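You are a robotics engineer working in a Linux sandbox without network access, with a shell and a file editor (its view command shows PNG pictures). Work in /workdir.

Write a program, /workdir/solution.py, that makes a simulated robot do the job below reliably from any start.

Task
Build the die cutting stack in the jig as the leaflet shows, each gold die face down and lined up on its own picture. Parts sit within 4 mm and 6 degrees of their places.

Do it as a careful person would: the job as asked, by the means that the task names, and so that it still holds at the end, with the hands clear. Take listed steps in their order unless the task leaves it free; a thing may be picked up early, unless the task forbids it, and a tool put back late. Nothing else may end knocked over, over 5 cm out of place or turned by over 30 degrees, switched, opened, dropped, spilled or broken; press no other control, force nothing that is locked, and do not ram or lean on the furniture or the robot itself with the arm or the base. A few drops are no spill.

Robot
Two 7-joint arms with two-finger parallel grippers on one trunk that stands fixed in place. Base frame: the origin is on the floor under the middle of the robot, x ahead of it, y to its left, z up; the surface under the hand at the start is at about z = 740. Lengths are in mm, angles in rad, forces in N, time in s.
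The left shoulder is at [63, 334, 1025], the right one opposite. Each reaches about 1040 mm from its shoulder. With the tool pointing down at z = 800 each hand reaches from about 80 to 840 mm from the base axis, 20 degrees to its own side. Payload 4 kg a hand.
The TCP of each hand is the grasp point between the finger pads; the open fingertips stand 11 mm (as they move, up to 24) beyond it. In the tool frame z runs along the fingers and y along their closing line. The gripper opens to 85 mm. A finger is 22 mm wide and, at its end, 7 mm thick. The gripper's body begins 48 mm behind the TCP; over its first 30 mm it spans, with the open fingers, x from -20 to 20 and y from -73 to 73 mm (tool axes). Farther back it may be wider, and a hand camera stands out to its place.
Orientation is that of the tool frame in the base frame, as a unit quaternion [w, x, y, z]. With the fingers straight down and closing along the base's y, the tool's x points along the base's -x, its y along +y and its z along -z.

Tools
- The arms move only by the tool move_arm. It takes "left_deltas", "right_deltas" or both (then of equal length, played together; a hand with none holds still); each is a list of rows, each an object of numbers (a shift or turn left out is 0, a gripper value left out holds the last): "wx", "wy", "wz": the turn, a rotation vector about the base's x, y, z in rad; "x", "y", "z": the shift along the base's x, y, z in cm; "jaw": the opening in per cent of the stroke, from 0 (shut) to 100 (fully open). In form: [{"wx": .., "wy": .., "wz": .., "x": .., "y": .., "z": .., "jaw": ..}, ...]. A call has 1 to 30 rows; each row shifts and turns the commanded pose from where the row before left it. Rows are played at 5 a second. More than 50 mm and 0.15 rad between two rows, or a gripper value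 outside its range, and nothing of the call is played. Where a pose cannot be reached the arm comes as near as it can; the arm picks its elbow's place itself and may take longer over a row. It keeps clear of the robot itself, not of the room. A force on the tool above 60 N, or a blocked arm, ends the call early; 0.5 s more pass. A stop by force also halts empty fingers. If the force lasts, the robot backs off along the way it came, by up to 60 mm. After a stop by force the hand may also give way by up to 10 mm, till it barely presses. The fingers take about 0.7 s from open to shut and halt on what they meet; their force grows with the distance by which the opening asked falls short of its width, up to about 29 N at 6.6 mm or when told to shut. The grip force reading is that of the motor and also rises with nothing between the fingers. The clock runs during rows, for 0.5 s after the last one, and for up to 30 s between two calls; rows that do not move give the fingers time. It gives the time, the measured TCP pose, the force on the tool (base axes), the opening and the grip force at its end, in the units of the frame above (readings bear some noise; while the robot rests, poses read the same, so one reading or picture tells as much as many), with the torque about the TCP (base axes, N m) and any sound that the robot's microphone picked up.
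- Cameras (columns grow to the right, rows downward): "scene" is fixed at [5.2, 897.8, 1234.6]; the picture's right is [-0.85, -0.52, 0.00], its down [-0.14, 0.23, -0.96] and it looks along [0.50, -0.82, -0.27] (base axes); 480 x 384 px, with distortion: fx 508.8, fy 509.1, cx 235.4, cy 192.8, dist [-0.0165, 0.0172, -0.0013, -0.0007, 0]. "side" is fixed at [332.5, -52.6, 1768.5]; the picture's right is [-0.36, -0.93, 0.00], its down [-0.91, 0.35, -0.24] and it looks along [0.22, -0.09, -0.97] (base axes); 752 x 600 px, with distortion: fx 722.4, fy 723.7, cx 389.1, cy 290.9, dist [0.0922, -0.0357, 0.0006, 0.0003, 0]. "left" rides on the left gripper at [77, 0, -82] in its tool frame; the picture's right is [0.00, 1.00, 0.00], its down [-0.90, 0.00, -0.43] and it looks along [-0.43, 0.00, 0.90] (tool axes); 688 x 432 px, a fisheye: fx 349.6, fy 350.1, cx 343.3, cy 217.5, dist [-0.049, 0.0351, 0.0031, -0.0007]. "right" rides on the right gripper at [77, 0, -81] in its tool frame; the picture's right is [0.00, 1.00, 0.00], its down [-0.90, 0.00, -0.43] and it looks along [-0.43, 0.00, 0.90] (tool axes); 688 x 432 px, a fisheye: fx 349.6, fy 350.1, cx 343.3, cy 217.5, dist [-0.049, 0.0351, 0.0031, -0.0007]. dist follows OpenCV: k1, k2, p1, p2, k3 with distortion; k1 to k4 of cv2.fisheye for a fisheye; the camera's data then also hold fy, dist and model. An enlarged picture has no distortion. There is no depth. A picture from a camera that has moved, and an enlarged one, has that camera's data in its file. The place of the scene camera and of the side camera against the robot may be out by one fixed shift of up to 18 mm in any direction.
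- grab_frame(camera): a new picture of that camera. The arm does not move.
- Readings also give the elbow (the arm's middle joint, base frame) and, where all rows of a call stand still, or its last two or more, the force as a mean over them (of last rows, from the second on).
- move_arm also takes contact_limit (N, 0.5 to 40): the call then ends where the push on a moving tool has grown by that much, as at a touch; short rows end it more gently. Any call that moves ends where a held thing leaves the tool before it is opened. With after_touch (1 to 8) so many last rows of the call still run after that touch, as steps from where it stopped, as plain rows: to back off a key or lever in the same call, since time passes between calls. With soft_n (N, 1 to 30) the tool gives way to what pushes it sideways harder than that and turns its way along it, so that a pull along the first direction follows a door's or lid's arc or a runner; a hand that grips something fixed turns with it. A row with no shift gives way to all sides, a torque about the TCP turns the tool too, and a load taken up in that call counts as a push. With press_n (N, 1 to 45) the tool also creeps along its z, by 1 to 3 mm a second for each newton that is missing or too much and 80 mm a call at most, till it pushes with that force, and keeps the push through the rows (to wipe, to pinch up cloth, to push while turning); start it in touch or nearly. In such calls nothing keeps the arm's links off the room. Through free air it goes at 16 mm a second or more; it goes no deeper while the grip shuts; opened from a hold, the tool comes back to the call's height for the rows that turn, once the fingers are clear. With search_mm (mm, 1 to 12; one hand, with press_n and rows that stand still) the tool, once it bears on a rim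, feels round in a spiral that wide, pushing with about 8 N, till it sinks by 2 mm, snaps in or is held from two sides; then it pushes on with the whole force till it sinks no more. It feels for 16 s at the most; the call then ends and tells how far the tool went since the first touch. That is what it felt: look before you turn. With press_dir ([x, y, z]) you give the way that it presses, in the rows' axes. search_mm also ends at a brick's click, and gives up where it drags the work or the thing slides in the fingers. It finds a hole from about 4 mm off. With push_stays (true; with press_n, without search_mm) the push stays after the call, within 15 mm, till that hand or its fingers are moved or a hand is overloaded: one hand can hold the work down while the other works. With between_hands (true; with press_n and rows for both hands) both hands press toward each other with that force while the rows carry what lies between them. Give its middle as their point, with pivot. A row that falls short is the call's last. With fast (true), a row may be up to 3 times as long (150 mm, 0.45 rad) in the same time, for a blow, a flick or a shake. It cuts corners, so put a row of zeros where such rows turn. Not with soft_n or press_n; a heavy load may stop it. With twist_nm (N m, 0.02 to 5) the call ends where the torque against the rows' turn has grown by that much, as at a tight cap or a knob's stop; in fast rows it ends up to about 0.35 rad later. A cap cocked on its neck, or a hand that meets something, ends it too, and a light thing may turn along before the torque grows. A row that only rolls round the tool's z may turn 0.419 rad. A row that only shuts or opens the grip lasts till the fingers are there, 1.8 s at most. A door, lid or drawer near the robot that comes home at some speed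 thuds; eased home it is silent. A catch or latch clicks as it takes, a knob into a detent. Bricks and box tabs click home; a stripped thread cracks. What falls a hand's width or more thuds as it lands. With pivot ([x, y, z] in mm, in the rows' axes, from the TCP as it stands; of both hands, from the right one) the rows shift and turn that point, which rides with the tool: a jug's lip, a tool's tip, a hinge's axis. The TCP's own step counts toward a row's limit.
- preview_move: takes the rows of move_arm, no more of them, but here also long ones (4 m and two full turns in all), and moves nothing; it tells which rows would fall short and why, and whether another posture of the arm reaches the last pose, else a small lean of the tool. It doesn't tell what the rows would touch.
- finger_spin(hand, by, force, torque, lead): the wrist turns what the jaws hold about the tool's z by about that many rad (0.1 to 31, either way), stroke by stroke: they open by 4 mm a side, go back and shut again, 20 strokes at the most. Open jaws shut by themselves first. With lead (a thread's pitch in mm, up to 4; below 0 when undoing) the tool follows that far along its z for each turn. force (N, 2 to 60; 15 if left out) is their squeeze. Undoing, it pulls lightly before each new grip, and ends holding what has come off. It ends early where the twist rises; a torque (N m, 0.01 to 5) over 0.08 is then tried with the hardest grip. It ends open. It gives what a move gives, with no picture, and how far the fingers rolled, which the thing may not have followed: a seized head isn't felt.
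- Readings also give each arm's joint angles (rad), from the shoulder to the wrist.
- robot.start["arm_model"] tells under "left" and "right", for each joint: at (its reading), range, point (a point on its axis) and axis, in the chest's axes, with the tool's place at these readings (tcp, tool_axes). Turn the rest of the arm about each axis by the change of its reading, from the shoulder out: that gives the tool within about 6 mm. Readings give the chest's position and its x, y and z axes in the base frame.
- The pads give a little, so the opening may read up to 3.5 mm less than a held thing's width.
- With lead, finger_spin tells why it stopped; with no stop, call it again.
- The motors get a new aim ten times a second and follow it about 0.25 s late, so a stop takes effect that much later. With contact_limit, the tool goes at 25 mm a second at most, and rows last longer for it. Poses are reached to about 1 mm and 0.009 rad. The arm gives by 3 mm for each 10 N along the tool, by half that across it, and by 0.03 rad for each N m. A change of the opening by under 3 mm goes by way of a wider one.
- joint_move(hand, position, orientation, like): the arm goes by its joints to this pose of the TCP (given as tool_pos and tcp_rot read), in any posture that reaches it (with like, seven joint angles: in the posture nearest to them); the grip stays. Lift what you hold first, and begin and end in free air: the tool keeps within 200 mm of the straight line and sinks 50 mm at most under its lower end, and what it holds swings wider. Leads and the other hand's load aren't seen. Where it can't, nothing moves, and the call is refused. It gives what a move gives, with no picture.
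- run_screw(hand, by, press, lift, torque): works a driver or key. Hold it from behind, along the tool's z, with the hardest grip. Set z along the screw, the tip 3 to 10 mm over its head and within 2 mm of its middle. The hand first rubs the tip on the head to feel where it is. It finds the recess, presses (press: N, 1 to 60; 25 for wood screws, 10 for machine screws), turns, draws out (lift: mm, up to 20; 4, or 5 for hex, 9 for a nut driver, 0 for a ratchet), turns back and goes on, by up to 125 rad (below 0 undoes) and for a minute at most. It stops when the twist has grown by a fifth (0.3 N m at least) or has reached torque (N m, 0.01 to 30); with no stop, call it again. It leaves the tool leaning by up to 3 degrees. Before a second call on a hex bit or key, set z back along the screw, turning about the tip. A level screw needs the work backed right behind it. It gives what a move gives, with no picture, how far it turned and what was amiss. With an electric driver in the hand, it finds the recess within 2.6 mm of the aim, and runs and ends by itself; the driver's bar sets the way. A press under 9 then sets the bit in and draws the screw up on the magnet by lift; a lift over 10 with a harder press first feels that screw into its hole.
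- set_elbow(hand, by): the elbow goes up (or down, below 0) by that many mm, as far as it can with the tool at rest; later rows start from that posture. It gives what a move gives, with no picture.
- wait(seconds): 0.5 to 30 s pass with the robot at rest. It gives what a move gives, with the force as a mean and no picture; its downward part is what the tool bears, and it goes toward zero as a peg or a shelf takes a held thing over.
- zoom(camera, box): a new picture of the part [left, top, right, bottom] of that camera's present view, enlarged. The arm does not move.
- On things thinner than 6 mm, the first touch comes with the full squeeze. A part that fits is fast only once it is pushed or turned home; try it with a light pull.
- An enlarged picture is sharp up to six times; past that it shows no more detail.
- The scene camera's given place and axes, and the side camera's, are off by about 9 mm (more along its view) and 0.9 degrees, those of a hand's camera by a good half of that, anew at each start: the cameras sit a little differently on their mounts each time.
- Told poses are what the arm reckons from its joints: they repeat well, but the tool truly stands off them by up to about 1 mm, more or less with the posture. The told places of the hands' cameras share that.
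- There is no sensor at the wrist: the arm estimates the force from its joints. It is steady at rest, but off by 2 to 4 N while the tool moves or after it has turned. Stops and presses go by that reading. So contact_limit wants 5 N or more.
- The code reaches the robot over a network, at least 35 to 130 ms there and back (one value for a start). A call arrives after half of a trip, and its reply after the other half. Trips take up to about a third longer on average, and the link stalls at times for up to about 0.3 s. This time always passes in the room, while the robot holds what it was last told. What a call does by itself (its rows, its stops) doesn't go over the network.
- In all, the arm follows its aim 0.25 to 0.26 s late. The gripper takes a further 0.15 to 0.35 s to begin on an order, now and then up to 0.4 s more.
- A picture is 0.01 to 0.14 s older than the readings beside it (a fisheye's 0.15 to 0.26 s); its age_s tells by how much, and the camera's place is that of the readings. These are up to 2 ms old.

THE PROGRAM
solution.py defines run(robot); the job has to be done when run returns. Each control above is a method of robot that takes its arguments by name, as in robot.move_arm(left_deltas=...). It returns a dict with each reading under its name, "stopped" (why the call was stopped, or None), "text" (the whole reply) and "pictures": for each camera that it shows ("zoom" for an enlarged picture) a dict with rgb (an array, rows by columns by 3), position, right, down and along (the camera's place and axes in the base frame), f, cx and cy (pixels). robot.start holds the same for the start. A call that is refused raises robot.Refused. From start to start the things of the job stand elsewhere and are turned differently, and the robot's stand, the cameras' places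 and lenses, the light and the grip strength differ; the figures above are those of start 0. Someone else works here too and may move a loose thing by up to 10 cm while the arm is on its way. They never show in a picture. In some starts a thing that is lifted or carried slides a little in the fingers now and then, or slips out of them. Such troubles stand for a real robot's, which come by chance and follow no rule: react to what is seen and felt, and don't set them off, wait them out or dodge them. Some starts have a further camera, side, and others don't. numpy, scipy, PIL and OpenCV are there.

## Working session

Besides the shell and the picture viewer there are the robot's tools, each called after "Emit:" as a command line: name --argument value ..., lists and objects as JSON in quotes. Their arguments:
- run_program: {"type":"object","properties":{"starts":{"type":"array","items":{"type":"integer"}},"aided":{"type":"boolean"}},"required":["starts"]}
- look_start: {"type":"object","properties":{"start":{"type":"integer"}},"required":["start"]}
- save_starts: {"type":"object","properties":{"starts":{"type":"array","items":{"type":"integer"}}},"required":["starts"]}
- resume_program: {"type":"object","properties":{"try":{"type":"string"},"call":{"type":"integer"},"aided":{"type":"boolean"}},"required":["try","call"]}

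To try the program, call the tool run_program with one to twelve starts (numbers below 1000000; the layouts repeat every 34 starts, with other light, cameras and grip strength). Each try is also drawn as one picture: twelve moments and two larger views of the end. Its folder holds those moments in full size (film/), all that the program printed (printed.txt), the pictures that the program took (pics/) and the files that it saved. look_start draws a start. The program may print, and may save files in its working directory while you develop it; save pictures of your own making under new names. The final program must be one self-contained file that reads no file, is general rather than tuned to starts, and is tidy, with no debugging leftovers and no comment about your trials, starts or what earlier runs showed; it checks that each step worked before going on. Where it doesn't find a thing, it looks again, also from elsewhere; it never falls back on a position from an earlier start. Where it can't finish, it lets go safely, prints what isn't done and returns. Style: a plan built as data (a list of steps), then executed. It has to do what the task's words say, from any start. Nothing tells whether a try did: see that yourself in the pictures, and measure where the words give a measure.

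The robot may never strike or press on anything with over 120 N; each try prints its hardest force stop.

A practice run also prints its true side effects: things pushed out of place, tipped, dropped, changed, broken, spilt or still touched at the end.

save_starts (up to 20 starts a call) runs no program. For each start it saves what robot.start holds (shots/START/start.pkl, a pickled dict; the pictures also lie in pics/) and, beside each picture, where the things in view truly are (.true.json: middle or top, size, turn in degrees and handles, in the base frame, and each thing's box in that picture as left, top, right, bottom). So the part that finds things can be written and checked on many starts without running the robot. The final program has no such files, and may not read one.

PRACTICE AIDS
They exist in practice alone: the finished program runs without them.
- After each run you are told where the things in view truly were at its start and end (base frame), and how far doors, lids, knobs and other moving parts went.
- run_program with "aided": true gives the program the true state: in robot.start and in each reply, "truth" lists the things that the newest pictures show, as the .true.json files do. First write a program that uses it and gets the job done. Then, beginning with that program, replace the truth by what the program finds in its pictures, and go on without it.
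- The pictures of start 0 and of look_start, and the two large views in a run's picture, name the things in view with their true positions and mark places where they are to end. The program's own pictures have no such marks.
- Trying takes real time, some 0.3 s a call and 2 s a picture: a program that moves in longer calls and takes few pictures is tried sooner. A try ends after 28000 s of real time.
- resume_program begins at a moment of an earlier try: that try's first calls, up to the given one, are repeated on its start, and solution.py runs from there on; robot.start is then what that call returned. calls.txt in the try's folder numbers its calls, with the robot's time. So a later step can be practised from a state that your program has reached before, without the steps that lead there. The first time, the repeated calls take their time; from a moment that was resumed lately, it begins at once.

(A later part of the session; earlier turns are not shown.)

View /workdir/my/o.png

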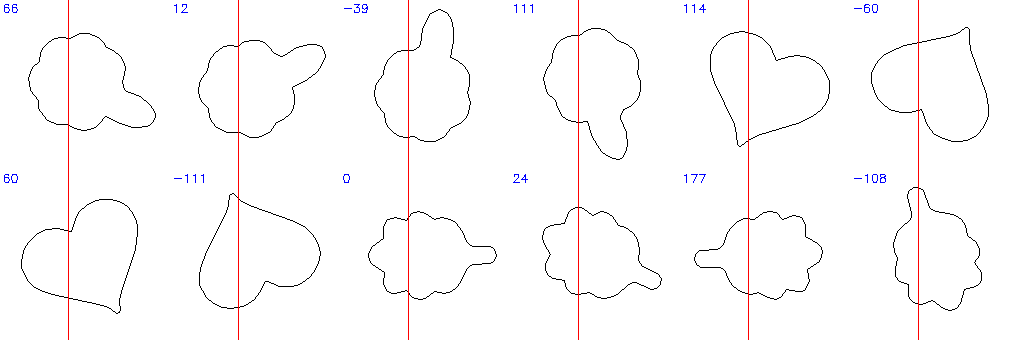

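```bash
cd /workdir && wc -l src/* && cat src/00_head.py src/10_parts.py src/12_robot.py && cat src/50_hand.py
```

```text
   16 src/00_head.py
   29 src/10_parts.py
   65 src/11_dies.py
   12 src/12_robot.py
   80 src/20_geometry.py
  155 src/30_pictures.py
   85 src/35_search.py
   91 src/40_jig.py
   50 src/42_dies.py
   67 src/44_flat.py
  238 src/50_hand.py
   63 src/60_job.py
  222 src/62_laying.py
  165 src/64_setting.py
   63 src/66_fetching.py
   44 src/70_plan.py
 1445 total
"""Builds the die cutting stack in the jig: plate, topper sheet, nine dies, shim, plate.

The left hand draws each flat part from the rack and hands it to the right hand, which lays it
down like a closing lid. The right hand also sets the dies. Everything is found with the two hand
cameras, which are first calibrated on the jig. Lengths are in mm and angles in degrees; a pose
is a 4 x 4 matrix, in the base frame until the jig is found and in the jig's frame from then on.
"""
from collections import namedtuple
from contextlib import suppress
from itertools import product

import cv2
import numpy as np
from numpy.linalg import inv, norm
from scipy.spatial import KDTree
from scipy.spatial.transform import Rotation

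# ---------------------------------------------------------------- the things

TABLE_Z = 740.0
WORK_CENTRE = (620.0, -80.0)

# The jig's frame: origin in the middle of the pocket's floor, x away from the red arrow, z up.
JIG_BASE, LEDGE_HEIGHT, WALL_HEIGHT, POST_HEIGHT, LEAD_IN = 8.0, 42.0, 12.0, 18.0, 4.0
POST_INNER = np.array([93.4, 56.4])
POCKET = np.array([115.4, 78.4])
POST_OUTER = np.array([123.4, 86.4])
ARROW = np.array([(-122.9, 0.0), (-97.7, 19.7), (-97.7, -19.7)])
JIG_FOOT = np.array([(128, 91), (-128, 91), (-128, -91), (0, -115), (128, -91)])
TABLE_LEVEL, SLOT_FLOOR, RACK_LEAN = -50.0, -40.0, 1.5
PEG_TOP, PEG_RADIUS, BOARD_MARGIN = -14.0, 9.0, 33.0

# A flat part's frame: origin in its middle, x along its length, y across, z out of its face.
Flat = namedtuple("Flat", "name length width thickness green")
PLATE = Flat("green plate", 229.0, 155.0, 3.2, True)
SHEET = Flat("topper sheet", 152.0, 152.0, 0.3, False)
SHIM = Flat("milky shim", 229.0, 155.0, 0.8, False)
RIM_WIDTH = 2.5

DIE_THICKNESS = 0.8
PRINT_INSET = 1.0

SHEET_LEVEL = PLATE.thickness
SHIM_LEVEL = SHEET_LEVEL + SHEET.thickness + DIE_THICKNESS
TOP_LEVEL = SHIM_LEVEL + SHIM.thickness

# ---------------------------------------------------------------- the robot

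SHOULDER = (63.0, 334.0, 1025.0)
WRIST_LENGTH = 309.5
LEAST_STRETCH, EASY_STRETCH = 270.0, 710.0
STROKE = 85.0
TIP_SHUT, FINGER_LINK = 24.5, 57.15
CAMERA_PITCH = 25.5
HOME = (420.0, 430.0, 1100.0)
HOME_POSTURE = (0.0, 0.3, 0.0, 1.5, 0.0, 1.3, 1.57)
PAD_WIDTH, PAD_THICKNESS, PAD_ROUNDING = 22.0, 6.6, 3.7


# ---------------------------------------------------------------- the hands

class Trouble(Exception):
    """A step did not go as planned."""


class Stopped(Trouble):
    """The robot ended a move early."""


def tip_reach(gap):
    """How far the fingertips stand beyond the TCP at this opening."""
    return TIP_SHUT - FINGER_LINK + np.sqrt(FINGER_LINK ** 2 - (gap / 2 - 5.0) ** 2)


def tool_boxes(gap):
    """The hand and wrist as boxes (low corner, high corner) in the tool frame."""
    tip, inner, span = tip_reach(gap), gap / 2, 64 + 9 * gap / STROKE
    boxes = [((-38, -45, -145), (38, 45, -66)), ((-20, -span, -95), (20, span, -48)),
             ((-46, -46, -355), (46, 46, -140)), ((30, -25, -125), (112, 25, -70))]
    for half, outer, back, front in ((11, 8, tip - 38, tip), (8, 16, tip - 38, tip - 6),
                                     (20, 22, tip - 46, tip - 37), (20, 38, tip - 60, tip - 45),
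                                     (20, 50, -50, tip - 59)):
        outer = min(inner + outer, span)
        boxes += [((-half, inner, back), (half, outer, front)),
                  ((-half, -outer, back), (half, -inner, front))]
    return np.array(boxes, float)


def box_corners(low, high):
    return np.array(list(product(*zip(low, high))), float)


def pointing_down(x, y, z, yaw):
    return level_pose(x, y, z, yaw) @ turn(y=180)


class Hand:
    """One arm with its gripper and its camera. Its poses are given in `frame`."""

    def __init__(self, robot, side):
        self.robot, self.side = robot, side
        self.sign = 1 if side == "left" else -1
        self.frame, self.mount = np.eye(4), np.eye(4)
        self.shoulder = np.array(SHOULDER) * [1, self.sign, 1]
        self.home = pointing_down(HOME[0], HOME[1] * self.sign, HOME[2], 90 * self.sign)
        self.note(robot.start)
        self.aim = self.pose
        self.way_down = []
        self.lens = (robot.start["pictures"].get(side)
                     or robot.grab_frame(camera=side)["pictures"][side])
        self.camera = inv(self.pose) @ View(self.lens).pose

    def adopt_frame(self, frame):
        self.frame = self.frame @ frame
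        self.pose, self.aim, self.home = (inv(frame) @ p for p in (self.pose, self.aim, self.home))
        self.shoulder = carry(inv(frame), self.shoulder)

    def note(self, reply):
        w, x, y, z = reply[self.side + "_tcp_rot"]
        spin = Rotation.from_quat([x, y, z, w]).as_rotvec(degrees=True)
        self.pose = inv(self.frame) @ shift(*reply[self.side + "_tool_pos"]) @ turn(*spin)
        self.gap = reply[self.side + "_finger_gap"]
        self.squeeze = reply[self.side + "_gripper_force"]
        self.force = np.array(reply[self.side + "_contact_force"])
        self.joints = np.array(reply[self.side + "_joint angles"])  # DEBUG

    def heading(self, pose):
        """The tool's yaw, counted so that the wrist's stop lies at the ends of the range."""
        return wrap(yaw_of(pose) + 10 * self.sign)

    def rows(self, poses, step, swing):
        """Rows from the present aim through the poses, `step` mm and `swing` degrees at most."""
        path = [self.aim]
        for pose in poses:
            sweep = self.heading(pose) - self.heading(path[-1])
            if abs(sweep) > 150:
                halfway = turn(z=sweep / 2) @ path[-1]
                halfway[:3, 3] = (path[-1][:3, 3] + pose[:3, 3]) / 2
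                path.append(halfway)
            path.append(pose)
        rows = []
        for last, pose in zip(self.frame @ path, self.frame @ path[1:]):
            way, spin = pose[:3, 3] - last[:3, 3], rotvec(pose @ inv(last))
            count = max(1, int(np.ceil(max(norm(way) / step, norm(spin) / swing))))
            numbers = np.r_[way / 10, np.radians(spin)] / count
            rows += [dict(zip(("x", "y", "z", "wx", "wy", "wz"), numbers.tolist()))
                     for _ in range(count)]
        return rows

    def play(self, rows, goal, touching=False, **options):
        """Plays the rows. In free air, the measured pose then keeps the aim from drifting."""
        rows = rows + [{"x": 0.0}] * 2
        for first in range(0, len(rows), 30):
            reply = self.robot.move_arm(**{self.side + "_deltas": rows[first:first + 30]},
                                        **options)
            self.note(reply)
            if reply["stopped"]:
                self.aim = self.pose
                raise Stopped(reply["stopped"])
        goal = self.pose if goal is None else goal
        self.aim = goal if touching else blend(goal, self.pose, 0.4)
        distance, angle = apart(self.pose, goal)
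        if distance > 8 or angle > 3:
            self.aim = self.pose
            raise Trouble(f"the {self.side} hand fell short by {distance:.0f} mm, {angle:.0f} deg")

    def move(self, *poses, step=35.0, swing=7.0, jaw=None, **options):
        """Goes through the poses; the fingers go to the opening `jaw` on the way."""
        rows = self.rows(poses, step, swing)
        if jaw is not None:
            rows[0]["jaw"] = float(np.clip(100 * jaw / STROKE, 0, 100))
        self.play(rows, poses[-1], **options)

    def touch_down(self, pose, give=2.5):
        """Sinks to the pose and on, till the arm gives by `give` mm on what lies there.

        Tells how much higher than the pose that is.
        """
        self.move(shift(z=25) @ pose, shift(z=8) @ pose, step=20)
        for depth in give + np.array([0, 1.5, 3, 4.5]):
            self.move(shift(z=-depth) @ pose, step=3, touching=True)
            if self.pose[2, 3] - self.aim[2, 3] > give - 0.8:
                return self.pose[2, 3] - pose[2, 3]
        raise Trouble("the fingertips found nothing to bear on")

    def set_jaw(self, gap, step=STROKE):
        count = int(np.ceil(abs(gap - self.gap) / step + 1e-6))
        gaps = np.linspace(self.gap, gap, count + 1)[1:]
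        self.play([{"jaw": float(np.clip(100 * g / STROKE, 0, 100))} for g in gaps], self.aim)

    def bearing(self, point):
        """The direction in which the point lies from the shoulder."""
        x, y = point[:2] - self.shoulder[:2]
        return np.degrees(np.arctan2(y, x))

    def poise(self, point, gap, yaw=None):
        """Brings the fingertips over a point; gives the pose in which they will bear on it."""
        yaw = self.bearing(point) + 180 if yaw is None else yaw
        pose = self.within_reach(pointing_down(*point[:2], point[2] + 45, yaw), point)
        half = np.array([PAD_WIDTH / 2, gap / 2 + PAD_THICKNESS, 0])
        tips = carry(pose @ shift(z=tip_reach(gap)), box_corners(-half, half))
        pose = shift(*point - tips[tips[:, 2] < tips[:, 2].min() + 0.2].mean(0)) @ pose
        self.move(self.within_reach(shift(z=60 - min(0, point[2])) @ pose, point), jaw=gap)
        return pose

    def lift_off(self):
        """Rises from a thing that is left behind, till the camera sees all of it."""
        with suppress(Stopped):
            self.move(shift(z=10) @ self.pose, step=10)
        risen = shift(z=45) @ self.aim
        self.move(self.within_reach(risen, carry(risen, (0, 0, TIP_SHUT))), step=15)

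    def drag(self, point, gap, motion):
        """Sets the fingertips on a point of a flat thing and takes it through a short motion."""
        self.touch_down(self.poise(point, gap))
        tips = carry(inv(self.pose), point)
        self.move(motion @ self.aim, step=4, swing=3, touching=True)
        x, y, _ = carry(motion, point) - carry(self.pose, tips)
        DEBUG('drag', six(motion)[5], x, y, self.force)
        self.move(shift(0.7 * x, 0.7 * y) @ self.aim, touching=True)
        self.lift_off()

    def tow(self, start, end, yaw):
        """Takes a flat thing along under the fingertips, which follow steps in the ground."""
        over = shift(z=12) @ self.poise(start, 2, yaw)
        self.move(shift(z=35) @ over, step=15)
        self.move(over, contact_limit=8)
        rows = self.rows([over] * 8 + [shift(*end[:2] - start[:2]) @ over], 3, 3)
        self.play(rows, None, press_n=7, press_dir=[0, 0, -1])
        self.lift_off()

    def let_go(self):
        """Takes what is held back to where it can rest, opens the fingers and draws them back."""
        with suppress(Trouble):
            if self.way_down and self.squeeze > 5 and self.gap > 0.1:
                self.move(*self.way_down, step=10, swing=3, contact_limit=8)
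        self.way_down = []
        with suppress(Trouble):
            self.set_jaw(self.gap + 15)
            self.move(self.aim @ shift(z=-30))

    def swing_home(self):
        """Rises, then goes home by the joints, into the posture that all moves start from."""
        risen = shift(z=max(0, self.home[2, 3] - 60 - self.aim[2, 3])) @ self.aim
        with suppress(Trouble):
            self.move(self.within_reach(risen, risen[:3, 3]))
        pose = self.frame @ self.home
        x, y, z, w = Rotation.from_matrix(pose[:3, :3]).as_quat().tolist()
        self.note(self.robot.joint_move(hand=self.side, position=pose[:3, 3].tolist(),
                                        orientation=[w, x, y, z], like=list(HOME_POSTURE)))
        self.aim = self.pose

    def stretch(self, pose):
        """How far the wrist is from the shoulder at this pose of the tool."""
        return norm(carry(pose, (0, 0, -WRIST_LENGTH)) - self.shoulder)

    def within_reach(self, pose, pivot):
        """The pose, leant about the pivot to or from the shoulder as far as the reach demands."""
        x, y = unit(pivot[:2] - self.shoulder[:2]) * np.sign(self.stretch(pose) - LEAST_STRETCH)
        for lean in range(60):
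            leant = about(pivot, turn(y * lean, -x * lean)) @ pose
            if LEAST_STRETCH < self.stretch(leant) < EASY_STRETCH:
                break
        return leant

    def viewpoint(self, target, eye, yaw):
        """The tool pose with the camera at target + eye and the target clear of the fingers."""
        slant = np.degrees(np.arctan2(norm(eye[:2]), eye[2])) * unit(np.cross((0, 0, 1.0), eye))
        pose = (shift(*target) @ shift(*eye) @ turn(*slant) @ turn(z=yaw)
                @ turn(y=170 + CAMERA_PITCH) @ shift(*-self.camera[:3, 3]))
        return self.within_reach(pose, target)

    def solids(self, margin=1.0):
        return [carry(self.pose, box_corners(low - margin, high + margin))
                for low, high in tool_boxes(self.gap)]

    def snap(self, target, radius):
        """An enlarged picture of what lies within `radius` mm of the target."""
        local = carry(inv(self.pose @ self.camera @ self.mount), target)
        local[2] = max(local[2], 20.0)
        ends = (local[:2] + radius * np.array([(-1, -0.1), (1, 0.1)])) / local[2]
        angle = np.arctan(norm(ends, axis=1, keepdims=True))
        bent = angle * (1 + sum(k * angle ** (2 * n + 2) for n, k in enumerate(self.lens["dist"])))
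        pixels = unit(ends) * bent * self.lens["f"] + [self.lens["cx"], self.lens["cy"]]
        size = np.array(self.lens["rgb"].shape[1::-1])
        low = np.clip(pixels.min(0), 0, size - 12)
        high = np.clip(pixels.max(0), low + 12, size)
        reply = self.robot.zoom(camera=self.side, box=[int(v) for v in (*low, *high)])
        return View(reply["pictures"]["zoom"], self.mount, self.frame)

    def look(self, target, radius, other=None):
        """Like `snap`, with this hand's fingers and the other hand masked out."""
        view, own = self.snap(target, radius), self.solids()
        view.hide([own[1]] + own[4:] + (other.solids(3.0) if other else []))
        return view
```

```bash
cd /workdir && cat src/60_job.py src/62_laying.py
```

```text
# ---------------------------------------------------------------- getting ready

class Job:
    """The two hands, and what has been seen of the work so far."""

    def __init__(self, robot):
        self.left, self.right = Hand(robot, "left"), Hand(robot, "right")
        self.sheet = shift(z=SHEET_LEVEL + SHEET.thickness / 2)
        self.slots, self.pegs = {}, {}
        self.board_view = None

    def both_look(self, target, radius):
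        return [self.left.look(target, radius, self.right),
                self.right.look(target, radius, self.left)]

    def clear_hands(self):
        """Both hands let go of what they may hold and go home."""
        self.board_view = None
        for hand in sorted((self.right, self.left), key=lambda hand: bool(hand.way_down)):
            with suppress(hand.robot.Refused):
                hand.let_go()
                hand.swing_home()


def find_jig(hand):
    for across, eye in ((0, (-75, 125, 405)), (-120, (-150, 0, 400)), (150, (-100, -150, 420))):
        target = (WORK_CENTRE[0], WORK_CENTRE[1] + across, TABLE_Z + 40)
        hand.move(hand.viewpoint(target, eye, -60), jaw=STROKE)
        jig = spot_jig(hand.look(target, 400))
        if jig is not None:
            return jig
    raise Trouble("the jig was not found")


def measure_jig(hand, jig):
    """Looks at the jig from five places; gives its pose and corrects the camera's mount."""
    views = []
    for x, y, z, yaw in ((-175, -100, 345, 30), (-50, -20, 295, 20), (25, -10, 310, 160),
                         (0, 140, 300, 90), (0, -80, 290, 90)):
        hand.move(hand.viewpoint(jig[:3, 3], (x, y * hand.sign, z), yaw * hand.sign), jaw=STROKE)
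        views.append(hand.look(jig[:3, 3], 185))
    hand.set_jaw(30)
    pad_view = hand.snap(carry(hand.pose, (0, 0, 10)), 35)
    pads = carry_edges(hand.pose, pad_edges(hand.gap))
    jig, mount, shares = fit_jig(views, pad_view, pads, jig, hand.mount)
    DEBUG('cal', hand.side, six(jig), six(mount), shares)
    if np.median(shares) < 0.55 or shares[-1] < 0.6:
        raise Trouble(f"the {hand.side} camera does not show the jig clearly")
    hand.mount = mount
    hand.move(hand.home, jaw=STROKE)
    return jig


def calibrate(job):
    """Each hand measures the jig for itself and from then on works in the jig's frame."""
    job.left.swing_home()
    job.right.swing_home()
    by_right = measure_jig(job.right, find_jig(job.right))
    by_left = measure_jig(job.left, by_right)
    job.right.adopt_frame(by_right)
    job.left.adopt_frame(by_left)


# ---------------------------------------------------------------- laying flat parts

RACK_SIDE = (-40.0, 280.0, 70.0)
LAY_DEPTH, LAY_TILT = 16.0, 40.0
SHEET_CREEP = 8.0


def edge_grip(part, sign, depth, lean, offset=0.0):
    """The tool's pose in a flat part's frame, at its left (+1) or right (-1) long edge."""
    return (shift(offset, sign * (part.width / 2 - depth)) @ turn(z=sign * lean)
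            @ turn(x=sign * 90) @ shift(z=-TIP_SHUT))


def hinged(part, level, angle, back=0.0):
    """The part as a lid that is open by `angle`, its foot `back` mm from its final place."""
    return (shift(0, part.width / 2 - back, level) @ turn(x=-angle)
            @ shift(0, -part.width / 2, part.thickness / 2))


def lay(job, part, level):
    """Brings a flat part from the rack into the jig, unless it has slipped and fallen into it."""
    if level in job.slots and see_lying(job, part, level) is not None:
        return
    pose = find_in_rack(job, part)
    if pose[1, 3] > job.slots.setdefault(level, pose)[1, 3] + 60:
        raise Trouble(f"the {part.name} is neither in the rack nor in the jig")
    in_left = draw_from_rack(job, part, pose)
    in_right = hand_over(job, part, in_left)
    close_like_lid(job, part, level, in_right)


def find_in_rack(job, part):
    for left_eye, right_eye in (((0, 20, 380), (-20, -440, 350)),
                                ((-60, -50, 400), (-120, -400, 380)),
                                ((30, 110, 400), (40, -420, 300))):
        job.right.move(job.right.viewpoint(RACK_SIDE, right_eye, 180), jaw=STROKE)
        job.left.move(job.left.viewpoint(RACK_SIDE, left_eye, 180), jaw=STROKE)
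        pose = find_standing(job.both_look(RACK_SIDE, 290), part, RACK_SIDE, 230)
        if pose is not None:
            return pose
    raise Trouble(f"no {part.name} was found in the rack")


def check_standing(job, part, pose):
    views = job.both_look(carry(pose, (0, part.width / 2 - 20, 0)), 160)
    seen = fit_standing(views, part, pose, np.mean)
    if seen.share < 0.72:
        raise Trouble(f"the {part.name} is no longer where it was")
    return seen.pose


def close_on(hand, part):
    hand.set_jaw(0, 10)
    DEBUG('gripped', hand.side, hand.gap, hand.force)
    if abs(hand.gap - part.thickness) > 1.2:
        raise Trouble(f"the {hand.side} fingers did not close on the {part.name}")


def draw_from_rack(job, part, pose):
    """The left hand takes the part by its top edge; gives the part's pose in that hand."""
    hand, lifted = job.left, shift(z=PLATE.width + 20)
    for depth, lean, offset in ((36, 10, 0), (33, 20, 0), (28, 30, 0), (28, 30, -25), (28, 35, -50)):
        grip = edge_grip(part, 1, depth, lean, offset)
        if hand.stretch(lifted @ pose @ grip) < EASY_STRETCH:
            break
    hand.move(shift(z=100) @ pose @ grip, shift(z=52) @ pose @ grip, jaw=30)
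    pose = check_standing(job, part, pose)
    hand.move(shift(z=38) @ pose @ grip, pose @ grip, step=5, contact_limit=8)
    pose = check_standing(job, part, pose)
    close_on(hand, part)
    held = inv(hand.pose) @ pose
    hand.way_down = [lifted @ hand.pose, hand.pose]
    hand.move(shift(z=45) @ hand.way_down[1], step=8)
    hand.move(hand.way_down[0])
    return held


def measure_held(part, holder, watcher, held):
    """The part's pose in the holding hand, as the other hand sees it."""
    pose = holder.pose @ held
    for step_aside in (shift(-50, 0, 30), shift(0, 50 * watcher.sign, 0), shift()):
        view = watcher.look(pose[:3, 3], part.length / 2 + 55, holder)
        seen = find_shapes(view, face_edges(part), pose, 35, 15, spread=(5, 5, 1, 1, 0.5, 5),
                           reaches=(4, 3, 2, 1, 0.7) if part is SHEET else (5, 3, 2, 2))[0]
        DEBUG('held', holder.side, six(inv(pose) @ seen.pose), seen.share, holder.gap)
        if seen.share > 0.7:
            return inv(holder.pose) @ seen.pose
        watcher.move(step_aside @ watcher.aim)
    raise Trouble(f"the {part.name} is not seen in the {holder.side} hand")


def watching_jig(hand):
    return hand.viewpoint((0, 0, 40), (-30, 190, 340), 180)


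def hand_over(job, part, in_left):
    """The right hand takes the part by its other long edge; gives its pose in that hand."""
    left, right = job.left, job.right
    left.move(shift(left.home[0, 3] + 130, 40, 220) @ inv(in_left), step=25, swing=5)
    pose = left.pose @ measure_held(part, left, right, in_left)
    grip = pose @ edge_grip(part, -1, LAY_DEPTH, 15)
    right.move(grip @ shift(z=-60), jaw=40)
    right.move(grip, step=15)
    close_on(right, part)
    held = inv(right.pose) @ pose
    left.set_jaw(40)
    left.way_down = []
    left.move(left.aim @ shift(z=-70), watching_jig(left), jaw=STROKE)
    return held


def close_like_lid(job, part, level, held):
    """Stands the part on its left edge, then lowers its right edge on the lower finger."""
    hand, tilt = job.right, np.radians(LAY_TILT)
    back = SHEET_CREEP if part is SHEET else max(0, part.thickness * np.sin(tilt) - 0.5)
    standing = hinged(part, level, LAY_TILT, back)
    hand.way_down = [shift(0, -10, 70) @ standing @ inv(held), standing @ inv(held)]
    hand.move(hand.way_down[0], shift(0, -3, 24) @ hand.way_down[1], step=20, swing=4)
    tool = standing @ inv(measure_held(part, hand, job.left, held))
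    hand.move(shift(0, -3, 24) @ tool, shift(z=1) @ tool, step=4, swing=2)
    DEBUG('down', hand.force)

    def tip(gap):
        return carry(tool, (-PAD_WIDTH / 2, gap / 2, tip_reach(gap)))

    def edge(angle):
        return carry(hinged(part, level, angle, back * angle / LAY_TILT),
                     (0, -part.width / 2, -part.thickness / 2))

    under = tip(part.thickness) - edge(LAY_TILT)
    gap = (part.thickness + 4 - under[2]) / np.cos(tilt)
    lowest = level + 7.5 * np.cos(tilt) + 2
    path = [edge(angle) + under for angle in np.arange(LAY_TILT - 10, 0, -1.0)]
    path = [point for point in path if point[2] > lowest][::-3][::-1]
    x, outside = under[0], -POCKET[1] - 0.5
    way_out = [(x, outside + 7.5 * np.sin(tilt), lowest), (x, outside, level + 2),
               (x, outside - 5, level + 2)]
    hand.way_down = []
    hand.set_jaw(gap, 4)
    hand.move(*[shift(*point - tip(gap)) @ tool for point in path], step=10)
    hand.move(*[shift(*point - tip(gap)) @ tool for point in way_out], step=1.5)
    hand.move(shift(0, -25, 10) @ hand.aim, shift(0, -40, 130) @ hand.aim)


def slide_to_middle(hand, pose):
    """Slides a flat part from this pose to the middle of the jig, with two fingertips."""
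    x, y, yaw = *pose[:2, 3], yaw_of(pose)
    hand.drag(carry(pose, (-24, 0, 0)), 60, turn(z=-0.3 * yaw) @ inv(level_pose(x, y, 0, yaw)))


def see_lying(job, part, level):
    """The part's pose if it lies on top of the stack, else None."""
    home, edges = hinged(part, level, 0), rim_edges(part, RIM_WIDTH / 2)
    loosely = dict(spread=(3, 3, 3, 3, 3, 3), reaches=(7, 5, 4, 3), strength=stripe(RIM_WIDTH))
    if part is SHEET:
        edges, loosely["strength"] = print_edges(), colour_change
    job.left.move(watching_jig(job.left), jaw=STROKE)
    for eye in ((0, -60, 270), (-60, -90, 280), (10, -30, 300)):
        job.right.move(job.right.viewpoint((0, 0, 0), eye, 180), jaw=STROKE)
        views = job.both_look(home[:3, 3], part.length / 2 + 50)
        pose = find_shapes(views[1], edges, home, 40, 20, **loosely)[0].pose
        pose, share = fit_shape(views, edges, pose, **loosely)
        DEBUG('laid', part.name, six(inv(home) @ pose), share, looks_right(views, part, pose))
        if share > 0.8 and looks_right(views, part, pose):
            return pose
    return None


def seat(job, part, level):
    """Sees that a plate or the shim lies level in the pocket; slides it in if it does not."""
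    for _ in range(5):
        pose = see_lying(job, part, level)
        if pose is None:
            break
        distance, angle = apart(pose, hinged(part, level, 0))
        if distance < 4.5 and angle < 2.2:
            job.left.move(job.left.home)
            return
        slide_to_middle(job.right, pose @ shift(z=part.thickness / 2))
    raise Trouble(f"the {part.name} does not lie in the pocket")


def feel_plate(job):
    """Touches the bottom plate; its height corrects what the right camera has told."""
    hand = job.right
    higher = hand.touch_down(hand.poise(np.array([-50, -20, PLATE.thickness]), 20))
    hand.lift_off()
    DEBUG('felt', higher, hand.frame[2, 3] + higher)
    if abs(higher) > 4.5:
        raise Trouble("the bottom plate does not lie flat in the jig")
    hand.adopt_frame(shift(z=higher))
    hand.mount = inv(hand.camera) @ shift(z=-higher) @ hand.camera @ hand.mount


def look_at_sheet(job, covered):
    """Measures the sheet by its print, or by its rim once that is covered; gives the view."""
    hand = job.right
    for eye in ((10, 0, 210), (-50, -40, 230), (20, -60, 250)):
        hand.move(hand.viewpoint((0, 0, 0), eye, 180), jaw=STROKE)
        view = hand.look((0, 0, 0), 120)
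        if covered:
            seen = find_shapes(view, rim_edges(SHEET), job.sheet, 15, 8, reaches=(3, 2, 2),
                               strength=fading(1, -1, 0))
        else:
            seen = find_shapes(view, print_edges(), job.sheet, 45, 20)
        DEBUG('sheet', six(seen[0].pose)[[0, 1, 5]], seen[0].share)
        if seen[0].share > 0.6:
            job.sheet = seen[0].pose
            return view
    raise Trouble("the topper sheet is not seen on the plate")


def centre_sheet(job):
    job.left.move(job.left.home)
    for tolerance in (1.0, 1.0, 1.2, 1.2, 1.5, 2.0):
        look_at_sheet(job, covered=False)
        if max(norm(job.sheet[:2, 3]), abs(yaw_of(job.sheet)) * 1.5) < tolerance:
            return
        slide_to_middle(job.right, job.sheet)
    raise Trouble("the topper sheet could not be centred")
```

```bash
cd /workdir && cat src/64_setting.py src/66_fetching.py src/70_plan.py
```

```text
# ---------------------------------------------------------------- setting dies

BOARD_SIDE = (-40.0, -280.0, PEG_TOP + DIE_THICKNESS)
BESIDE_JIG = (-50.0, -230.0, TABLE_LEVEL + 4)
STACK = box_corners((*-POCKET, 0), (*POCKET, SHIM_LEVEL))
DIE_DEPTH = 4.5
CARRY_HEIGHT = 32.0


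def die_goal(job, name):
    return job.sheet @ picture_pose(name) @ shift(z=DIE_THICKNESS)


def set_die(job, name):
    goal, grip = die_goal(job, name), DIES[name].grip
    pose = find_die(job, name)
    if pose[2, 3] < PEG_TOP - 10:
        pose, grip = slide_over_edge(job, name, pose)
    if pose[2, 3] < 0:
        release_die(job.right, name, goal, pick_die(job.right, name, pose, grip, goal))
        pose = goal
    line_up(job.right, name, pose, goal)


def find_die(job, name):
    """The die's pose on its peg or, if it has left that, where it has fallen."""
    hand = job.right
    for eye in ((0, 40, 400), (-130, 0, 380), (40, -110, 380), (-60, 120, 340)):
        if job.board_view is None:
            hand.move(hand.viewpoint(BOARD_SIDE, eye, -120), jaw=STROKE)
            job.board_view = hand.look(BOARD_SIDE, 280)
            job.board_view.hide([STACK])
        pose = spot_die(job.board_view, name, shift(*BOARD_SIDE), 260)
        if pose is not None:
            job.pegs[name] = pose[:3, 3]
            return pose
        job.board_view = None
    return find_fallen(hand, name)


def find_fallen(hand, name):
    """Looks for the die on the stack, then on the table and the die board."""
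    for x, y in ((10, 0), (-60, -60), (30, -100)):
        hand.move(hand.viewpoint((0, 0, 0), (x, y, 230), 180), jaw=STROKE)
        pose = spot_die(hand.look((0, 0, 0), 130), name, shift(z=SHIM_LEVEL), 115,
                        strength=GOLD_ON_PAPER)
        if pose is None:
            hand.move(hand.viewpoint(BESIDE_JIG, (x, y, 400), -120))
            view = hand.look(BESIDE_JIG, 280)
            view.hide([STACK])
            pose = spot_die(view, name, shift(*BESIDE_JIG), 290, spread=LEANING)
        if pose is not None:
            return pose
    raise Trouble(f"the {name} die was not found")


def check_die(hand, name, pose, radius):
    pose = spot_die(hand.look(pose[:3, 3], 35 + radius), name, pose, radius, 20)
    if pose is None:
        raise Trouble(f"the {name} die is no longer where it was")
    return pose


def pick_die(hand, name, pose, closing_line, goal):
    """Takes the die by its rim and lifts it; gives the die's pose in the hand."""
    middle, width, opening = die_grip(name, *closing_line)
    grips = [middle @ pointing_down(0, 0, tip_reach(width) - DIE_DEPTH, yaw) for yaw in (0, 180)]
    grip = min(grips, key=lambda grip: max(abs(hand.heading(end @ grip)) for end in (pose, goal)))
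    hand.move(shift(z=55) @ pose @ grip, jaw=opening)
    pose = check_die(hand, name, pose, 15)
    hand.move(shift(z=25) @ pose @ grip)
    hand.move(pose @ grip, step=5, contact_limit=8)
    pose = check_die(hand, name, pose, 4)
    hand.set_jaw(width - 3.5, 4)
    if hand.squeeze < 10:
        hand.set_jaw(hand.gap - 5.2)
    DEBUG('die grip', width, hand.gap, hand.squeeze)
    if hand.squeeze < 6:
        raise Trouble(f"the fingers did not close on the {name} die")
    held = inv(hand.pose) @ pose
    hand.way_down = [shift(z=CARRY_HEIGHT - pose[2, 3]) @ hand.pose, hand.pose]
    hand.move(hand.way_down[0], step=15)
    pose = hand.pose @ held
    seen = spot_die(hand.look(pose[:3, 3], 38), name, pose, 8, 20, spread=(3, 3, 1, 2, 2, 6))
    DEBUG('die held', six(inv(pose) @ seen) if seen is not None else None, hand.gap)
    return held if seen is None else inv(hand.pose) @ seen


def release_die(hand, name, goal, held):
    """Brings the die just above its picture and lets go; the fingers keep off the sheet."""
    level = level_pose(*held[:3, 3], yaw_of(held)) @ turn(x=180)
    above = shift(z=15) @ goal
    tool = hand.within_reach(above @ inv(level), above[:3, 3])
    corners = np.vstack([*(box_corners(*box) for box in tool_boxes(hand.gap + 6)),
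                         carry(held, die_edges(name)[:, :3])])
    tool = shift(z=goal[2, 3] + 1.7 - carry(tool, corners)[:, 2].min()) @ tool
    hand.move(shift(z=CARRY_HEIGHT - 10) @ tool, shift(z=8) @ tool)
    hand.way_down = [tool]
    hand.move(tool, step=4)
    DEBUG('at release', six(inv(tool) @ hand.pose), hand.gap, hand.squeeze)
    gap = hand.gap
    hand.set_jaw(gap)
    hand.set_jaw(gap + 6)
    hand.way_down = []
    hand.lift_off()


def lined_up(pose, goal, slack):
    distance, angle = apart(pose, goal)
    return distance < 1.5 * slack and angle < 2.5 * slack


def see_die(hand, name, near, **options):
    """The pose of a die that lies near this pose, seen from where the hand is or from above."""
    for eye in (None, (30, 0, 175), (-30, -50, 185), (0, 20, 195)):
        if eye:
            hand.move(hand.viewpoint(near[:3, 3], eye - near[:3, 3] * (0, 0, 1), -160), jaw=60)
        seen = spot_die(hand.look(near[:3, 3], 55), name, near, 30, **options)
        if seen is not None:
            return seen
    raise Trouble(f"the {name} die is not where it was put")


def line_up(hand, name, pose, goal, strength=GOLD_ON_PAPER):
    """Slides the die under the fingertips until it is seen at its goal; gives its pose then."""
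    for drags in range(16):
        seen = see_die(hand, name, goal if drags else pose, strength=strength)
        DEBUG('die slid' if drags else 'die set', name, six(inv(goal) @ seen)[[0, 1, 5]], 1)
        if lined_up(seen, goal, slack=min(1 + 0.1 * drags, 1.6)):
            return seen
        spin = np.clip(1.3 * yaw_of(inv(seen) @ goal), -40, 40)
        way = goal[:3, 3] - seen[:3, 3]
        hand.drag(seen[:3, 3], 6, shift(*way[:2]) @ about(seen[:3, 3], turn(z=spin)))
    raise Trouble(f"the {name} die could not be lined up")


def dies_amiss(job, view, names, slack):
    """Those of the dies that the view does not show on their pictures."""
    amiss = []
    for name in names:
        goal = die_goal(job, name)
        pose = spot_die(view, name, goal, 8, 15, strength=GOLD_ON_PAPER)
        DEBUG('die check', name, six(inv(goal) @ pose)[[0, 1, 5]] if pose is not None else None)
        if pose is None or not lined_up(pose, goal, slack):
            amiss.append(name)
    return amiss


def check_dies(job):
    """Looks at all dies once more before they are covered, and lines up those that have moved."""
    for name in dies_amiss(job, look_at_sheet(job, covered=True), DIES, slack=1.3):
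        line_up(job.right, name, die_goal(job, name), die_goal(job, name))


def check_stack(job):
    """Looks at the dies through the top plate and the shim."""
    hand, amiss = job.right, list(DIES)
    for eye in ((10, 0, 210), (-50, -40, 230), (20, -60, 250)):
        hand.move(hand.viewpoint((0, 0, 0), eye, 180), jaw=STROKE)
        amiss = dies_amiss(job, hand.look((0, 0, 0), 120), amiss, slack=2.4)
        if not amiss:
            return
    raise Trouble("not seen in place: " + ", ".join(amiss))


# ---------------------------------------------------------------- fetching a fallen die

def table_edge(hand):
    """A pose on the table's edge in front of the jig, with x pointing onto the table."""
    near, line = shift(-220, -40, TABLE_LEVEL), segment((0, -90, 0), (0, 90, 0), 3.0)
    for eye in ((10, 0, 260), (20, -60, 300)):
        hand.move(hand.viewpoint(near[:3, 3], eye, 180), jaw=STROKE)
        seen = find_shapes(hand.look(near[:3, 3], 150), line, near, 60, 5, reaches=(4, 2, 1, 1))[0]
        DEBUG('edge', six(seen.pose), seen.share)
        if seen.share > 0.8:
            return seen.pose @ shift(y=near[1, 3] - seen.pose[1, 3])
    raise Trouble("the table's edge was not found")


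def obstacles(job, name, start):
    """Points on the outlines of what stands in the way of a die that lies at `start`."""
    waiting = list(DIES)[list(DIES).index(name) + 1:]
    outlines = [carry(find_die(job, other), die_edges(other)[:, :3]) for other in waiting]
    pegs = np.array(list(job.pegs.values()), np.float32)
    outlines += [pegs + carry(turn(z=angle), (PEG_RADIUS, 0, 0)) for angle in range(0, 360, 30)]
    outlines += [polygon_edges(at_height(JIG_FOOT), 4.0)[:, :3]]
    centre, size, angle = cv2.minAreaRect(pegs[:, :2].copy())
    board = cv2.boxPoints((centre, np.add(size, 2 * BOARD_MARGIN), angle))
    if cv2.pointPolygonTest(board, start[:2].tolist(), False) < 0:
        outlines += [polygon_edges(at_height(board), 4.0)[:, :3]]
    return np.vstack(outlines)


def clearest_way(start, end, outlines):
    """A short path that keeps off the outlines; its last leg runs along the table's edge."""
    tree = KDTree(outlines[:, :2])

    def cost(path):
        legs = np.linspace(path[:-1], path[1:], 50)[..., :2]
        crowding = np.maximum(0, 30 - tree.query(legs)[0])
        return ((1 + crowding ** 3 / 10) * norm(legs[1] - legs[0], axis=-1)).sum()

    bends = (start + (x, y, 0) for x, y in product(range(-144, 145, 12), repeat=2))
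    return min((np.array([start, bend, end - (0, y, 0), end])
                for bend in bends if bend[0] > end[0] for y in range(0, 450, 15)), key=cost)


def slide_over_edge(job, name, pose):
    """The fingers cannot take a die that lies flat, so it is slid until one end stands out over
    the table's edge. Gives its pose there and the grip for that end."""
    hand, direction = job.right, DIES[name].end_grip
    outlines, edge = obstacles(job, name, pose[:3, 3]), table_edge(hand)
    moments = cv2.moments(die_edges(name)[:, :2].astype(np.float32))
    centroid = shift(moments["m10"] / moments["m00"], moments["m01"] / moments["m00"])
    near, over = (edge @ level_pose(inside, 0, DIE_THICKNESS, 90 - direction) @ inv(centroid)
                  for inside in (28, 4.5))
    path = clearest_way(pose[:3, 3], np.r_[near[:2, 3], pose[2, 3]], outlines)
    DEBUG('path', path.ravel())
    for start, end in zip(path, path[1:]):
        for stop in np.linspace(start, end, int(np.ceil(norm(end - start) / 55)) + 1)[1:]:
            hand.tow(pose[:3, 3], stop, -90)
            pose = see_die(hand, name, shift(*stop), spread=LEANING)
            DEBUG('towed', stop, six(pose))
    pose = line_up(hand, name, near, near, colour_change)
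    pose = line_up(hand, name, pose, over, colour_change)
    return pose, (direction, (inv(edge) @ pose)[0, 3] + 1.5 + PAD_WIDTH / 2)


# ---------------------------------------------------------------- the plan

ATTEMPTS = 5
Step = namedtuple("Step", "words action arguments", defaults=[()])
PLAN = [
    Step("find the jig and calibrate the cameras on it", calibrate),
    Step("lay the bottom plate", lay, (PLATE, 0.0)),
    Step("seat the bottom plate", seat, (PLATE, 0.0)),
    Step("feel the height of the bottom plate", feel_plate),
    Step("lay the topper sheet", lay, (SHEET, SHEET_LEVEL)),
    Step("centre the topper sheet", centre_sheet),
    *[Step(f"set the {name} die on its picture", set_die, (name,)) for name in DIES],
    Step("check all dies", check_dies),
    Step("lay the shim", lay, (SHIM, SHIM_LEVEL)),
    Step("seat the shim", seat, (SHIM, SHIM_LEVEL)),
    Step("lay the top plate", lay, (PLATE, TOP_LEVEL)),
    Step("seat the top plate", seat, (PLATE, TOP_LEVEL)),
    Step("check the finished stack", check_stack),
]


def carry_out(robot, job, step):
    """Does a step, from its beginning again if it goes wrong; tells whether it is done."""
    for _ in range(ATTEMPTS):
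        STEP(job, step)
        try:
            step.action(job, *step.arguments)
            return True
        except (Trouble, robot.Refused) as trouble:
            print(f"Trying to {step.words}: {trouble}")
            job.clear_hands()
    return False


def run(robot):
    job = Job(robot)
    for number, step in enumerate(PLAN):
        if not carry_out(robot, job, step):
            print("Not done:", "; ".join(step.words for step in PLAN[number:]))
            return
    job.clear_hands()
    print("The stack is built.")
```

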